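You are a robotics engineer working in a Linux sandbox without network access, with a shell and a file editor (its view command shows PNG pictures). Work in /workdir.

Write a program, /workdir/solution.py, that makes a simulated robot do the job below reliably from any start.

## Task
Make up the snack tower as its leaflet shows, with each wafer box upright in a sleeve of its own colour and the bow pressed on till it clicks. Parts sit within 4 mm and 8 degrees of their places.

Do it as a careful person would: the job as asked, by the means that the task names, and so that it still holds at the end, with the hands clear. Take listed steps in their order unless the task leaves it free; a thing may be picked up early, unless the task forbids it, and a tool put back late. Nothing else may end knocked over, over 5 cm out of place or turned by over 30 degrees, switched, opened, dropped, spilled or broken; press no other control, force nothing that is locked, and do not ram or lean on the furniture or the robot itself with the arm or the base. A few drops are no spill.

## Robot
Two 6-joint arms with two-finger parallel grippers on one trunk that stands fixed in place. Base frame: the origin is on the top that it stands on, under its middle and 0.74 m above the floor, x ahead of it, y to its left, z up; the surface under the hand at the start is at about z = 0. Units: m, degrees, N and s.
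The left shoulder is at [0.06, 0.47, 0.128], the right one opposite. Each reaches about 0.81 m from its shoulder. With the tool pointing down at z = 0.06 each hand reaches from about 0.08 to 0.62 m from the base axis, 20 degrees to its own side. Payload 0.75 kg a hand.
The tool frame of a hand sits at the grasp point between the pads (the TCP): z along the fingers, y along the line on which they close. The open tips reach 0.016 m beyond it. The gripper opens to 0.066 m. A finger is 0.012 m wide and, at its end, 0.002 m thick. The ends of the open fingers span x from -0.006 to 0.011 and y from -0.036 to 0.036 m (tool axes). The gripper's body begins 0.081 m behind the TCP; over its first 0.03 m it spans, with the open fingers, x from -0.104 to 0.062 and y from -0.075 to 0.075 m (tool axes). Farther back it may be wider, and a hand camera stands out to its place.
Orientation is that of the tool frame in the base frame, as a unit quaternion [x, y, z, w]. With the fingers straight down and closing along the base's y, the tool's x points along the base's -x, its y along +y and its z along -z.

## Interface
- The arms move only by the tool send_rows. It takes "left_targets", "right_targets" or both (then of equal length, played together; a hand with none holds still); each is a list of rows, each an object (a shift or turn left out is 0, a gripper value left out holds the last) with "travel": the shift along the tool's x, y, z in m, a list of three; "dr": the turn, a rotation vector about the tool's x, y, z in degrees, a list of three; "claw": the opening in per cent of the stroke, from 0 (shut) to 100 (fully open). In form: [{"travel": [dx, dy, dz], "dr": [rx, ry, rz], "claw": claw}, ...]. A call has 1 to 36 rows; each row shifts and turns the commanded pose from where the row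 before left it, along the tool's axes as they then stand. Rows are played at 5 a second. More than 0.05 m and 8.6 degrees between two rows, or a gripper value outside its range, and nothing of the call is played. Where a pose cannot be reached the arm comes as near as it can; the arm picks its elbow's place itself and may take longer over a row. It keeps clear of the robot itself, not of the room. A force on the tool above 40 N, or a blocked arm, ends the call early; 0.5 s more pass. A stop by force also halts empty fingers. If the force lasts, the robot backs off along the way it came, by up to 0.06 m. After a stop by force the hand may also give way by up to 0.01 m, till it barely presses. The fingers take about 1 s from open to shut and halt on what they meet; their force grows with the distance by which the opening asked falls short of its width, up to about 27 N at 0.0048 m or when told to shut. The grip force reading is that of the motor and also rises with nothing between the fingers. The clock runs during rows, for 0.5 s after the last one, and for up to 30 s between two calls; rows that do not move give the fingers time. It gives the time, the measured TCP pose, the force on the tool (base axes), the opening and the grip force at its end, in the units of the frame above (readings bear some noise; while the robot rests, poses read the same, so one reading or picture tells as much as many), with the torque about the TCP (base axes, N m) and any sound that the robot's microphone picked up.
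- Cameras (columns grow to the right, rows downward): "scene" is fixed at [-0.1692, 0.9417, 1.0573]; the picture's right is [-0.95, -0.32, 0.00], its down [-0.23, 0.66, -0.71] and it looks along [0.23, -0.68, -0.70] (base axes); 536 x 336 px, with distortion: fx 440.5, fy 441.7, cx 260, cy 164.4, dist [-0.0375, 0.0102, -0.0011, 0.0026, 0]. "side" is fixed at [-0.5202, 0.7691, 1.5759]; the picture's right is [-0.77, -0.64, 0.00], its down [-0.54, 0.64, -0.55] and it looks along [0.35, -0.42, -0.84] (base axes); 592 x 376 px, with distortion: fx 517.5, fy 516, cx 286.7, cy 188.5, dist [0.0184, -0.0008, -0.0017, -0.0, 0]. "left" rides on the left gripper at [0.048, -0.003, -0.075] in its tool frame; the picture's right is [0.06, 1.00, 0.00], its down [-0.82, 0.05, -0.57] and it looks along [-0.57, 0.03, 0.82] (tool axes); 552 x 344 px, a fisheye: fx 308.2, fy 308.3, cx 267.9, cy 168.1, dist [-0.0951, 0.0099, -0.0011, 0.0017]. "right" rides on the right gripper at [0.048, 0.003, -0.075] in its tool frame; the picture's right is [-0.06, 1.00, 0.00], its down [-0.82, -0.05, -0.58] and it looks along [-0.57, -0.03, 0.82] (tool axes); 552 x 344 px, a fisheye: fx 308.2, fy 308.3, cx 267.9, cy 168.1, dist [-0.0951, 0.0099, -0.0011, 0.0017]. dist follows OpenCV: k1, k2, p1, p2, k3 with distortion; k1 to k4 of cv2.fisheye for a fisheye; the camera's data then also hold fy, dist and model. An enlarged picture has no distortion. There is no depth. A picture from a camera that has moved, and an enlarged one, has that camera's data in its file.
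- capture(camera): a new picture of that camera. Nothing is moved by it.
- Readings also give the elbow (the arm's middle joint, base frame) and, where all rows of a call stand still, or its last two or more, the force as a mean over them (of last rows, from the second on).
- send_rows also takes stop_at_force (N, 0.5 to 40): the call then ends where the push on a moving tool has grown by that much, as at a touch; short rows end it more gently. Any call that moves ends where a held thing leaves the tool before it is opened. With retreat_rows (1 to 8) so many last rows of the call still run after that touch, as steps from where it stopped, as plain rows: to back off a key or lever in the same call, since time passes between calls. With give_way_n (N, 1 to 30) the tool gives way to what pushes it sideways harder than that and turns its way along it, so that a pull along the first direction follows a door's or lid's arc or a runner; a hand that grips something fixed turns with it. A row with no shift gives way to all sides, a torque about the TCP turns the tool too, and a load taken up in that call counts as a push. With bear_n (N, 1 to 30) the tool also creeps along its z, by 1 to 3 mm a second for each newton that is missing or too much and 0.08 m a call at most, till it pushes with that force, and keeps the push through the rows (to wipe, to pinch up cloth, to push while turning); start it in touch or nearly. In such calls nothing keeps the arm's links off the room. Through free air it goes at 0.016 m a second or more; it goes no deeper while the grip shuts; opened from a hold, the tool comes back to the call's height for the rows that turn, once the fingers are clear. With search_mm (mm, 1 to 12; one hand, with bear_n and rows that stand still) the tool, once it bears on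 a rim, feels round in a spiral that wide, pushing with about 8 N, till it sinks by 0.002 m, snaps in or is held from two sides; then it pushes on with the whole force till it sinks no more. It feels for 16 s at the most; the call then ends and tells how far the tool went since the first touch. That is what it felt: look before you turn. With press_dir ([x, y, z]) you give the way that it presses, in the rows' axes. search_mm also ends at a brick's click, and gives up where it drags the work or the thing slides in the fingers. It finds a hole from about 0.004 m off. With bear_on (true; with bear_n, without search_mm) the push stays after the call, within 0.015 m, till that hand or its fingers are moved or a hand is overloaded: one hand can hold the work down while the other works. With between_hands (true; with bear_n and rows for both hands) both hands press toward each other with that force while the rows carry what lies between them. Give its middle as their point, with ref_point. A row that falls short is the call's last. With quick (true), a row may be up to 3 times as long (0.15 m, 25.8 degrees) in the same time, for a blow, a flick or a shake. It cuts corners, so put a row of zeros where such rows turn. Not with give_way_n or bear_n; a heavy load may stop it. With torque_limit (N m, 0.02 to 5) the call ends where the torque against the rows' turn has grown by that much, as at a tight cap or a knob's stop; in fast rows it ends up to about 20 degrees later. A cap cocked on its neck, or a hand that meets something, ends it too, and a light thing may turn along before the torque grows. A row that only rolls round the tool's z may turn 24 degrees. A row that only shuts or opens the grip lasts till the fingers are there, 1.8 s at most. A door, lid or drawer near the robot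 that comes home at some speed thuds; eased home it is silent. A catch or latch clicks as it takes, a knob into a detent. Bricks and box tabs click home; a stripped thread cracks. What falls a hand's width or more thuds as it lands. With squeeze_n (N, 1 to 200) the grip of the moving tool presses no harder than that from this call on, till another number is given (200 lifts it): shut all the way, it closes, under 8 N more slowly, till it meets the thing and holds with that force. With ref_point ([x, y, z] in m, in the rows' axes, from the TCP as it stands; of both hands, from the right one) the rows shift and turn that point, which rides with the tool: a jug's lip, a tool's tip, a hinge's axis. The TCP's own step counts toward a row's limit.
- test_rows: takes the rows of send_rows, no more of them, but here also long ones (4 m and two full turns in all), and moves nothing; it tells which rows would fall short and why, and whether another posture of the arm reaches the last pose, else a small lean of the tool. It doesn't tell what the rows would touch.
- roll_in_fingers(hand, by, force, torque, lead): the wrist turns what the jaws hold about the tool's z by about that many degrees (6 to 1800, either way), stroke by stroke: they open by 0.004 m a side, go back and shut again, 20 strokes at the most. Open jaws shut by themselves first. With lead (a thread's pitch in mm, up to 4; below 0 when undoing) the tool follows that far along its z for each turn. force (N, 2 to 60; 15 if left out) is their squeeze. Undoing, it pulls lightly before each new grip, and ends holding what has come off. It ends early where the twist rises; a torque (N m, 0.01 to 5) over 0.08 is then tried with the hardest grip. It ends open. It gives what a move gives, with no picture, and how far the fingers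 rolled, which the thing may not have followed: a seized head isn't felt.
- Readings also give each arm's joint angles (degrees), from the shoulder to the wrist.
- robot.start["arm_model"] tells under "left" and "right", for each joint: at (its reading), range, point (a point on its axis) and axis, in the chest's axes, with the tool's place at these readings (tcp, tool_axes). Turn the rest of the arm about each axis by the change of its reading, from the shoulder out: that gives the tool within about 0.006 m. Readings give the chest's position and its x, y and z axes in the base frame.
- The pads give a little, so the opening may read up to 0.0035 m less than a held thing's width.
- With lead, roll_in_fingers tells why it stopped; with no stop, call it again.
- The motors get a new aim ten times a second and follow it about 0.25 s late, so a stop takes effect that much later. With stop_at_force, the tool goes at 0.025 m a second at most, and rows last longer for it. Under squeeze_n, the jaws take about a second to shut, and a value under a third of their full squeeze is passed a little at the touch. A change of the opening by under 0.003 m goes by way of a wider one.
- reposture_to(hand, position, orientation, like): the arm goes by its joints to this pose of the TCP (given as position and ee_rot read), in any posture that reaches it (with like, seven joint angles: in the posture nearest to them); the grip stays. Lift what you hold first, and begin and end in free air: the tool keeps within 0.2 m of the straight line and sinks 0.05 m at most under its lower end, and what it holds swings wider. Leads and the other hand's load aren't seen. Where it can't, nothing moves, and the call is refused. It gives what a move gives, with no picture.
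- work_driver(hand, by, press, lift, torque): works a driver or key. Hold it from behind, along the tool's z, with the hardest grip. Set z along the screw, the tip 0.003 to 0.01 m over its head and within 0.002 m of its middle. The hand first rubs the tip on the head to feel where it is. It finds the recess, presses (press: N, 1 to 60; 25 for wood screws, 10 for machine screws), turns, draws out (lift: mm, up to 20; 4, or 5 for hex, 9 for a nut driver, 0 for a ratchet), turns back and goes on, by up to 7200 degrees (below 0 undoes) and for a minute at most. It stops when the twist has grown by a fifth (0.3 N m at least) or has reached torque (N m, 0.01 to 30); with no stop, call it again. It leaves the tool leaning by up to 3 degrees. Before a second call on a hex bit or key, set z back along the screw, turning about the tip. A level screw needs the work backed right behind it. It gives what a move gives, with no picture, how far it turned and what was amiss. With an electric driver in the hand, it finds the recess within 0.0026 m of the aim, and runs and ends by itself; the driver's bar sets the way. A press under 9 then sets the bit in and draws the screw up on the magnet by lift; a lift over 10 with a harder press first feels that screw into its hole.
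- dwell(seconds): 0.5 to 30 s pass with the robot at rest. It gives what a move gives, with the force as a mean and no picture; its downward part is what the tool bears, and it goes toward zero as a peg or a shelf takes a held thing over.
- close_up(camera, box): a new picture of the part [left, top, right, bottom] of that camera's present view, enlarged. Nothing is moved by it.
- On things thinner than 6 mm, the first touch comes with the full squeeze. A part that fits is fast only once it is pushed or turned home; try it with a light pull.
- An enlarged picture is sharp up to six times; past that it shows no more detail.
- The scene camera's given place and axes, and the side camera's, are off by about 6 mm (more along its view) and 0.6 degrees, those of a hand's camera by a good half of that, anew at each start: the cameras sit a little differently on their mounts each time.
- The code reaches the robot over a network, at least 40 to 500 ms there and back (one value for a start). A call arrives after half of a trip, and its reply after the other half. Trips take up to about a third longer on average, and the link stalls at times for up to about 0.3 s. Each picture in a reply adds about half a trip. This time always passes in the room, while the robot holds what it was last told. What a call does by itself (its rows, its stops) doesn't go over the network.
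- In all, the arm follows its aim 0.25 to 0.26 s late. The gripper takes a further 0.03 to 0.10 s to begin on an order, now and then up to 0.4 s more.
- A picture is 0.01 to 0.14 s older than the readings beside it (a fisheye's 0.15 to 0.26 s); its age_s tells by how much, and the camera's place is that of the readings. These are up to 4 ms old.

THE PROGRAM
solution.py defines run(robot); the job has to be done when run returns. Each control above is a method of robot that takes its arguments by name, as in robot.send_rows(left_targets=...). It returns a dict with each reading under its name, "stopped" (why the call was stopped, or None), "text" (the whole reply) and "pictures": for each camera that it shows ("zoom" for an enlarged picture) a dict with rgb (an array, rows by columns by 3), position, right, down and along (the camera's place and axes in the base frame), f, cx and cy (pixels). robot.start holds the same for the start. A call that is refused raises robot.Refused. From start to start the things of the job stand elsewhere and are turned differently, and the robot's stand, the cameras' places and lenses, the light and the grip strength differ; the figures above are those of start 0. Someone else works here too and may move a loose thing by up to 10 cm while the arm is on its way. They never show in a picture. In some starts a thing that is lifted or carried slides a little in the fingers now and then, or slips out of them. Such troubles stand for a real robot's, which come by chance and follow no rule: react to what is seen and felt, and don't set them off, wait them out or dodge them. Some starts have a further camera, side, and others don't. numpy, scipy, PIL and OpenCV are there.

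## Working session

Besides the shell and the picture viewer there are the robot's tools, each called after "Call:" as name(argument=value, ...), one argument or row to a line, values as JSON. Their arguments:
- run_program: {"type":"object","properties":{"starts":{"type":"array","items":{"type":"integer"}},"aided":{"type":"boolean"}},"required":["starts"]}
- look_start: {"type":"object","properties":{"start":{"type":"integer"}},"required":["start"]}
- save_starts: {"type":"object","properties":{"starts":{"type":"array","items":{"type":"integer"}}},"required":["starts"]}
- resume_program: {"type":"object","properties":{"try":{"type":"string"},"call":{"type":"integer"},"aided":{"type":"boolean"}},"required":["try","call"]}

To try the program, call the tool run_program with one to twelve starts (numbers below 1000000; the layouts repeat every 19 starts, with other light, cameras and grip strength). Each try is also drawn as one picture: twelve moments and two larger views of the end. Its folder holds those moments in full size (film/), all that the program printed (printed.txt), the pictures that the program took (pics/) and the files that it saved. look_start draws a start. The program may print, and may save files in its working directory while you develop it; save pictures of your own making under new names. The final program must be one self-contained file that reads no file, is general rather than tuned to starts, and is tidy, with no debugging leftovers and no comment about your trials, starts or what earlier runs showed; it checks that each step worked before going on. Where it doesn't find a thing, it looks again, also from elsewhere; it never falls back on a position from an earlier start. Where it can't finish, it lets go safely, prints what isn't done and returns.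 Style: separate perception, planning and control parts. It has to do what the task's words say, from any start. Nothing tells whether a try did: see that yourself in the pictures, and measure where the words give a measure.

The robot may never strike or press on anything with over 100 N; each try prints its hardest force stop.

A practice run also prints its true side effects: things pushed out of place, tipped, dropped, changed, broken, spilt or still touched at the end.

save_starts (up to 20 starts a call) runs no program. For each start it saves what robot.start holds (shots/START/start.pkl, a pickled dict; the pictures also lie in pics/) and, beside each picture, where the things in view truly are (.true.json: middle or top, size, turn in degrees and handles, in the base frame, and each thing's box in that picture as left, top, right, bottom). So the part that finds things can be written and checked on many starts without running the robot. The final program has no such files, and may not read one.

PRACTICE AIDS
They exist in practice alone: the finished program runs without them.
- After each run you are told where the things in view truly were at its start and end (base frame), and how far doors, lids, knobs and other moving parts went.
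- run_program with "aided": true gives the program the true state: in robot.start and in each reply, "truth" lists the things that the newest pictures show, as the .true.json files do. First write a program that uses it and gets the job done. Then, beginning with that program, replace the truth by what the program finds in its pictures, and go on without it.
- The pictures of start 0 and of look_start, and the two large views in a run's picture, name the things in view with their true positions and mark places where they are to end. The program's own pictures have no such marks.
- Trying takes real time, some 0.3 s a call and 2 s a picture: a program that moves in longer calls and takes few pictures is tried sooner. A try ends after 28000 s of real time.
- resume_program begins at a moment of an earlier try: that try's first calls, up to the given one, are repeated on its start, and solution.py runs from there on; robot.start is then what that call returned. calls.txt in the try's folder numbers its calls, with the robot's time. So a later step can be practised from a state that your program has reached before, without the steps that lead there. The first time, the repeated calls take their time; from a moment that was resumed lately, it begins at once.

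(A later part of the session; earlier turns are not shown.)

```bash
cd /workdir && cat src/g_planning.py; cat dev.py data.py vis.py
```

```text
# ======================================================================
# Planning: clearances, routes, viewpoints and grasps
# ======================================================================

PAD = np.array([0.004, 0.0, 0.006])
SIGHT_LINE = rot_y(-18 * DEG)
LONGEST_REACH = 0.59


class Room:
    """The solids that an arm has to keep clear of, besides the table."""

    def __init__(self, solids):
        self.solids = solids + ROBOT_STAND
        self.low, self.high = np.array([(s.corners.min(0), s.corners.max(0)) for s in self.solids]).transpose(1, 0, 2)

    def gap(self, points, margins, enough=0.03):
        """The least room that the points have beyond their margins; more than `enough` is not told apart."""
        reach = (margins + enough)[:, None]
        least = min(enough, (points[:, 2] - margins).min())
        inside = np.all((points + reach > self.low[:, None]) & (points - reach < self.high[:, None]), axis=2)
        for index in np.flatnonzero(inside.any(1)):
            near = inside[index]
            least = min(least, (self.solids[index].distance(points[near]) - margins[near]).min())
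        return least

    def clearance(self, side, q, opening, load=None):
        """The room round an arm at the joints q; load holds points of a held thing in the tool's axes."""
        elbow, wrist, R = arm_points(side, q)
        tool = pose(wrist + R[:, 2] * HAND, R)
        groups = [(apply(tool, finger_points(opening)), 0.001), (apply(tool, HAND_POINTS), 0.008),
                  (np.linspace(wrist, (elbow + wrist) / 2, 5), 0.04)]
        if load is not None:
            groups.append((apply(tool, load), 0.001))
        return self.gap(*joined([(points, np.full(len(points), margin)) for points, margin in groups]))

    def open_share(self, eye, points):
        """The share of the points that nothing hides from the eye."""
        depth, _ = cast(self.solids, eye, unit(points - eye))
        return float(np.mean(depth > np.linalg.norm(points - eye, axis=1) - 0.002))


def strain(q):
    """A cost for joint angles near their limits; infinite beyond them."""
    if not within_limits(q):
        return np.inf
    return float(np.sum(np.maximum(0, 1 - np.minimum(q - LOWEST, HIGHEST - q) / (25 * DEG)) ** 2))


def raised(side, T, height):
    """The pose lifted to at least this height, and drawn toward the shoulder as far as that needs."""
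    T = shifted(T, UP * max(0, height - T[2, 3]))
    wrist = T[:3, 3] - T[:3, 2] * HAND - shoulder(side)
    reach = np.sqrt(max(0.01, LONGEST_REACH ** 2 - wrist[2] ** 2))
    return shifted(T, np.r_[wrist[:2] * min(0, reach / norm(wrist[:2]) - 1), 0])


def straight(side, A, B, length=0.02):
    """Joint angles along the straight line from one pose to another."""
    step = step_between(A, B)
    count = int(np.ceil(max(norm(step[:3]) / length, norm(step[3:]) / (4 * DEG), 1)))
    return [joints_for(side, nudged(A, step * share)) for share in np.arange(1, count + 1) / count]


def joint_steps(side, a, b, length=0.04, turn=7 * DEG):
    """Even steps from joints a to joints b, each short enough for one row."""
    probes = [tool_pose(side, q) for q in np.linspace(a, b, 7)]
    steps = [step_between(A, B) for A, B in zip(probes, probes[1:])]
    count = max(np.abs(b - a).max() / (1.5 * turn), *(6 * max(norm(s[:3]) / length, norm(s[3:]) / turn) for s in steps))
    return list(np.linspace(a, b, int(count) + 2)[1:])


def route(side, q, goal, room, opening, load=None):
    """A short path to a tool pose that keeps its distance and crosses the table high up; None if there is none."""
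    ends = np.array([q, joints_for(side, goal)])
    tools = [tool_pose(side, end) for end in ends]
    needs = [min(0.008, room.clearance(side, end, opening, load) - 0.002) for end in ends]

    def safe(joints):
        at = tool_pose(side, joints)[:2, 3]
        need = min(0.02, *(least + 0.2 * norm(at - T[:2, 3]) for least, T in zip(needs, tools)))
        return room.clearance(side, joints, opening, load) > need

    random = np.random.default_rng(0)
    stops = [joints_for(side, raised(side, T, T[2, 3] + rise)) for T in tools for rise in np.arange(0.03, 0.26, 0.04)]
    stops += [end + random.normal([0, -0.25, 0, 0, 0, 0], 0.2) * size for end in ends for size in np.linspace(0.3, 1.3, 30)]
    nodes = np.array([*ends, *(stop for stop in stops if within_limits(stop) and safe(stop))])
    poses = np.array([tool_pose(side, node) for node in nodes])
    lowest = np.array([apply(T, finger_points(opening) if load is None else load)[:, 2].min() for T in poses])
    low = np.clip((0.13 - np.minimum.outer(lowest, lowest)) / 0.04, 0, 1)
    cost = (cdist(poses[:, :3, 3], poses[:, :3, 3]) + 0.1 * cdist(nodes, nodes) + 0.02
            + 5 * low * cdist(poses[:, :2, 3], poses[:, :2, 3]))
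    checked = {}
    for _ in range(400):
        after, chain = dijkstra(cost, indices=1, return_predecessors=True)[1], [0]
        while chain[-1] > -1 and chain[-1] != 1:
            chain.append(after[chain[-1]])
        if chain[-1] < 0:
            break
        legs = list(zip(chain, chain[1:]))
        for a, b in legs:
            if (a, b) not in checked:
                checked[a, b] = all(map(safe, random.permutation(joint_steps(side, nodes[a], nodes[b], 0.015))))
            if not checked[a, b]:
                cost[a, b] = cost[b, a] = np.inf
                break
        else:
            return [step for a, b in legs for step in joint_steps(side, nodes[a], nodes[b])]
    return None


def sighting_pose(mount, target, distance, elevation, azimuth, roll):
    """The tool pose at which the camera sees the target just above the fingertips, looking along azimuth."""
    R = pointing_down(azimuth, elevation - 90 * DEG) @ rot_z(roll)
    return pose(target - R[:, 2] * distance - R @ SIGHT_LINE.T @ mount[:3, 3], R @ SIGHT_LINE.T)


def viewpoint(side, q, mount, target, points, room, distances, elevations, avoid=(), opening=STROKE):
    """A tool pose from which the camera sees the points well, from another side than the eyes in `avoid`."""
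    options = []
    for distance, elevation, azimuth in grid(distances, np.radians(elevations), np.arange(0, 360, 22.5) * DEG):
        toward = rot_z(azimuth) @ rot_y(elevation)[:, 0]
        eye = target - toward * distance
        if norm(eye - shoulder(side)) > LONGEST_REACH + 0.14:
            continue
        nearness = max([unit(target - other) @ toward for other in avoid], default=0)
        cost = 6 * (1 - room.open_share(eye, points)) + 6 * max(0, nearness - 0.6) + 8 * distance
        for roll in np.arange(0, 360, 45) * DEG:
            T = sighting_pose(mount, target, distance, elevation, azimuth, roll)
            joints = joints_for(side, T)
            options.append((cost + strain(joints) + 0.4 * np.abs(joints - q).max() + 0.5 * abs(joints[3]), T, joints))
    for cost, T, joints in sorted(options, key=lambda option: option[0]):
        if cost < np.inf and room.clearance(side, joints, opening) > 0.022:
            return T
    return None


@dataclass(eq=False)
class Grip:
    """A way to hold a part: the tool's pose in the part's axes, and the width between the pads."""

    tool: np.ndarray
    width: float
    cost: float

    @property
    def opening(self):
        return min(STROKE, self.width + 0.016)

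    @property
    def release(self):
        return self.width + 0.008


def grips(width, spin, heights, leans, cost=0.0, shyness=(0,)):
    """Grips across the part's axis; a shy one stays that far short, so that the fingertips clear the table."""
    found = []
    for height, lean, shy in grid(heights, np.radians(leans), shyness):
        R = pointing_down(spin * DEG, lean)
        found.append(Grip(pose(UP * height - R @ (PAD + UP * shy), R), width, cost + lean ** 2 + 100 * shy))
    return found


@dataclass
class Grips:
    """The grips with which a part is fitted to the tower, stood up from lying, and laid elsewhere."""

    fitting: list
    standing: list
    laying: list


STEEP, SQUARE, SHY = (-65, -55, -45, 45, 55, 65), (-90, 90), (0, 0.003, 0.006)
BOX_GRIPS = Grips(grips(0.016, 90, [0.0345], [-4, 4, 11]) + grips(0.044, 0, [0.0345], [-14, -7, 0, 8, 16], 0.3),
                  grips(0.016, 90, [0.03, 0.015], STEEP) + grips(0.044, 0, [0.03, 0.015], STEEP, 0, SHY),
                  grips(0.016, 90, [-0.02, 0, 0.02], SQUARE) + grips(0.044, 0, [-0.02, 0, 0.02], SQUARE, 0, SHY))
GRIPS = {
    GREEN_BOX: BOX_GRIPS,
    ORANGE_BOX: BOX_GRIPS,
    TUBE: Grips(grips(0.022, 0, [0.027], [-18, -9, 0, 9, 17], 0, (0, 0.004)),
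                grips(0.022, 0, [0.022, 0.01], STEEP, 0, SHY), grips(0.022, 0, [-0.018, 0, 0.018], SQUARE, 0, SHY)),
    TIER: Grips(grips(0.0278, 0, [0.048], [-27, -18, -9, 0, 9, 18, 27]), [], []),
    BOW: Grips(grips(0.04, 0, [0.03], [-24, -16, -8, 0, 8, 16, 24]), grips(0.04, 0, [0.03], STEEP), grips(0.04, 0, [0.03], SQUARE)),
}


@dataclass
class Move:
    """One arm takes a thing, which it regards as standing at `start`, and puts it at `goal`."""

    side: str
    thing: Thing
    grip: Grip
    start: np.ndarray
    goal: np.ndarray
    cost: float


def turns(shape, T):
    """The poses in which the shape looks the same as at T, with its upper end kept."""
    if not shape.period and abs(T[2, 2]) < 0.9:
        T = T @ pose(R=rot_z(heading(T[2, :2])))
    return [T @ pose(R=rot_z(angle)) for angle in np.arange(0, 2 * np.pi - 1e-6, shape.period or 15 * DEG)]


def best_hold(side, grip, poses, room, opening, rises, least):
    """Of these poses of a part, the one at which the arm has it easiest in this grip; with the cost.

    The arm must also reach the pose raised by each of `rises`, and have `least` room at the first.
    """
    options = []
    for T in poses:
        tool = T @ grip.tool
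        if abs(tool[2, 1]) < 0.4 and tool[2, 2] < -0.3:
            joints = [joints_for(side, shifted(tool, UP * rise)) for rise in rises]
            cost = max(map(strain, joints)) + 1.5 * (1 + tool[2, 2]) + 8 * tool[2, 1] ** 2 + 0.2 * abs(joints[0][3])
            options.append((cost, T, joints[0]))
    best = np.inf, None
    for cost, T, joints in sorted(options, key=lambda option: option[0]):
        if cost >= best[0]:
            break
        gap = room.clearance(side, joints, opening)
        if gap > least and cost + 2 * np.exp(-gap / 0.005) < best[0]:
            best = cost + 2 * np.exp(-gap / 0.005), T
    return best


def pick_options(thing, choice, room, least):
    """All moves that get hold of the thing with one of the chosen grips; their goals are still open."""
    holds = [(side, grip, *best_hold(side, grip, turns(thing.shape, thing.pose), room, grip.opening, (0, 0.04), least))
             for side in SIDES for grip in choice]
    return sorted((Move(side, thing, grip, T, None, cost + grip.cost) for side, grip, cost, T in holds if T is not None),
                  key=lambda move: move.cost)


def completed(picks, goals, room, rises, least):
    """The cheapest way to end one of the picks at one of the goal poses, or None."""
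    best, known = None, {}
    for pick in picks:
        if best and pick.cost >= best.cost:
            break
        key = pick.side, pick.grip
        if key not in known:
            poses = [T for goal in goals for T in turns(pick.thing.shape, goal)]
            known[key] = best_hold(pick.side, pick.grip, poses, room, pick.grip.release, rises, least)
        cost, T = known[key]
        if T is not None and (best is None or pick.cost + cost < best.cost):
            best = replace(pick, goal=T, cost=pick.cost + cost)
    return best


def plan_fitting(loose, seats, rises, things, least):
    """The best move that takes one of the loose things straight to one of the seats, or None."""
    room = Room(solids_of(things))
    picks = [move for thing in loose for move in pick_options(thing, GRIPS[thing.shape].fitting, room, least)]
    return completed(sorted(picks, key=lambda move: move.cost), seats, room, rises, least)


def good_spots(thing, room, ground, radius, sides, reach):
    """Some roomy spots near the thing that lie within `reach` of one of the shoulders; the best first."""
    spots = ground[ground[:, 3] > radius, :3]
    free = distance_from(room.solids, spots + UP * 0.06)
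    far = np.min([np.linalg.norm(spots - shoulder(side), axis=1) for side in sides], axis=0)
    cost = np.linalg.norm(spots - thing.middle, axis=1) + 5 * np.maximum(0, far - reach) + 6 * np.maximum(0, 0.1 - free)
    chosen = []
    for index in np.argsort(cost):
        if len(chosen) < 8 and free[index] > 0.05 and all(norm(spots[index] - other) > 0.05 for other in chosen):
            chosen.append(spots[index])
    return chosen


def plan_standing(thing, seats, rises, things, ground, least):
    """A move that stands the thing on a spot from which it can then be fitted, or failing that on any spot."""
    others = [other for other in things if other is not thing]
    room, shape, fallback = Room(solids_of(others)), thing.shape, None
    picks = pick_options(thing, GRIPS[shape].fitting + GRIPS[shape].standing, Room(solids_of(things)), least)
    onward = [side for side in SIDES
              if completed([Move(side, thing, grip, None, None, 0) for grip in GRIPS[shape].fitting], seats, room, rises, least)]
    if not picks or not onward:
        return None
    for spot in (good_spots(thing, room, ground, 0.03, onward, 0.5)
                 + good_spots(thing, room, ground, 0.03, [picks[0].side], 0.42)):
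        goals = [shape.resting(rot_z(yaw), spot[:2], spot[2]) for yaw in np.arange(0, shape.period or 0.1, 22.5 * DEG)]
        move = completed(picks, goals, room, (0, 0.03), 0.008)
        if move:
            stood = Thing(shape, move.goal)
            if plan_fitting([stood], seats, rises, others + [stood], least):
                return move
            fallback = fallback or move
    return fallback if thing.lying else None


def plan_laying(thing, things, ground, least):
    """A move that lays a lying thing where there is room to stand it up, its upper end away from the shoulder."""
    others = [other for other in things if other is not thing]
    room, shape = Room(solids_of(others)), thing.shape
    picks = pick_options(thing, GRIPS[shape].laying, Room(solids_of(things)), least)
    for spot in good_spots(thing, room, ground, 0.052, [picks[0].side], 0.42) if picks else []:
        away = heading(spot - shoulder(picks[0].side))
        goals = [shape.resting(rot_z(away - heading(R[:, 2]) + turn) @ R, spot[:2], spot[2])
                 for R in shape.rests[1:] for turn in np.radians([-60, -30, 0, 30, 60])]
        move = completed(picks, goals, room, (0.001, 0.03), 0)
        if move:
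            laid = Thing(shape, move.goal)
            onward = pick_options(laid, GRIPS[shape].standing, Room(solids_of(others + [laid])), least)
            if onward and onward[0].cost < 3.5:
                return move
    return None
import glob,pickle,time,sys
for f in sorted(glob.glob('/workdir/src/[a-y]_*.py')): exec(compile(open(f).read(),f,'exec'))
from data import *
from vis import sheet
np.set_printoptions(linewidth=200,suppress=True,precision=2)
def rpose(r,h): return pose(r[h+'_position'],Rotation.from_quat(r[h+'_ee_rot']).as_matrix())
def draw(view,srcs,sc=1.5,im=None,col=(255,255,0)):
    if im is None: im=cv2.resize(np.ascontiguousarray(view.picture['rgb'][:,:,::-1]),None,fx=sc,fy=sc,interpolation=cv2.INTER_CUBIC)
    for e,T in srcs:
        P,D,_=e(view,T)
        if not len(P): continue
        k=view.seen[view.index(view.project(P))]; P=P[k];D=D[k]
        for a,b in zip(view.project(P-D*9e-4),view.project(P+D*9e-4)): cv2.line(im,tuple((((a+.5)*sc-.5)*16).astype(int)),tuple((((b+.5)*sc-.5)*16).astype(int)),col,1,cv2.LINE_AA,4)
    return im
MM=np.r_[[1e3]*3,[1/DEG]*3]
import devlib
NOM={h:pose([.048,-.003*SIDES[h],-.074],rot_exp(np.radians(r))) for h,r in (('left',[-28.09,-26.41,83.65]),('right',[-26.85,-28.51,90.21]))}
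def survey_shots(s):
    log,mv=survey(s); out={}
    for h in SIDES:
        qs=[m[3] for m in mv if m[0]==h][-8:-1]
        out[h]=[(e['pic'],joints_for(h,devlib.fk(h,q))) for e,q in zip([e for e in log if e['cam']==h],qs)]
    return out
def refine_dims(build,g,items,names,rounds=5,span=3,fixed=()):
    """items: [view,pose]; build(g)->Shape"""
    g=np.array(g,float)
    for it in range(rounds):
        S=build(g); n=len(g); A=np.diag([1e12 if k in fixed else 1/.003**2 for k in names]); b=np.zeros(n); Q=[]
        Sd=[build(g+1e-7*v) for v in np.eye(n)]
        for item in items:
            v=item[0]; f=fit_edges(shape_edges(S),item[1],[v],doubt(.01,3),(span*2,span)); item[1]=T=f.pose; Q.append(f.quality)
            allp=lambda S:joined([s.edges(v.eye) for s in S.at(T)])[0]
            P0=allp(S); P,D,C=shape_edges(S)(v,T); idx=np.array([np.abs(P0-p).sum(1).argmin() for p in P]); sh=v.seen[v.index(v.project(P))]
            off,st,jac,_=trace_edges(v,P,D,C,T[:3,3],span); vt=st*np.exp(-.5*(off/(span/2))**2); k=vt.argmax(1); r=off[np.arange(len(k)),k]; w=vt.max(1)
            cols=[]
            for s in Sd:
                P1=allp(s); cols.append((((P1-P0)/1e-7)[idx][sh]*jac[:,:3]).sum(1) if len(P1)==len(P0) else 0*r)
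            J=np.c_[np.array(cols).T,jac]; H=J.T@(J*w[:,None]); gg=J.T@(w*r); H[n:,n:]+=np.diag(1/doubt(.01,3)**2); K=H[:n,n:]@np.linalg.inv(H[n:,n:]); A+=H[:n,:n]-K@H[n:,:n]; b+=gg[:n]-K@gg[n:]
        g=g+np.linalg.solve(A,b); print(' '.join('%s %.2f'%(k,x*1e3) for k,x in zip(names,g)),'q %.3f'%np.mean(Q))
    return g
def survey_views(s):
    cal=pickle.load(open('/workdir/cal.pkl','rb')); hands={h:HandEye(h,NOM[h]) for h in SIDES}
    for h in SIDES: vars(hands[h]).update(cal[s][0][h])
    return [hands[h].view(Shot(p,q,.066)) for h,v in survey_shots(s).items() for p,q in v],cal[s][1]
def mosaic(views,T,xs,ys):
    P=apply(T,grid(xs,ys,[0])); ims=[]
    for v in views:
        u=v.project(P).astype(np.float32); im=cv2.remap(v.picture['rgb'].astype(np.float32),u[:,0].reshape(len(xs),-1),u[:,1].reshape(len(xs),-1),cv2.INTER_LINEAR)
        im[~v.seen[v.index(u)].reshape(len(xs),-1)]=np.nan; ims.append(im)
    return np.nan_to_num(np.nanmedian(ims,0)).astype(np.uint8)[:,:,::-1].copy()
import pickle,glob,json,os
SURVEYS=[19,20,21,22,23,24,25,26,28,29,30,31,34,36]
def survey(s):
    for r in('011','010'):
        f=f'/workdir/runs/{r}_start{s}/log.pkl'
        if os.path.exists(f): return pickle.load(open(f,'rb'))
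def truth(s):
    th={}
    for f in sorted(glob.glob(f'/workdir/shots/{s%19}/pics/*.true.json')):
        for t in json.load(open(f))['things']: th[(t['name'],tuple(t['centre']))]=t
    return list(th.values())
import pickle,cv2,numpy as np
def sheet(ims,n,sz,h=None):
    ims=[cv2.resize(i,(sz,h or sz),interpolation=cv2.INTER_AREA) for i in ims]; ims+=[ims[0]*0]*(-len(ims)%n)
    return np.vstack([np.hstack(ims[i:i+n]) for i in range(0,len(ims),n)])
g=lambda e:e['pic']['rgb'][:,:,::-1]
```

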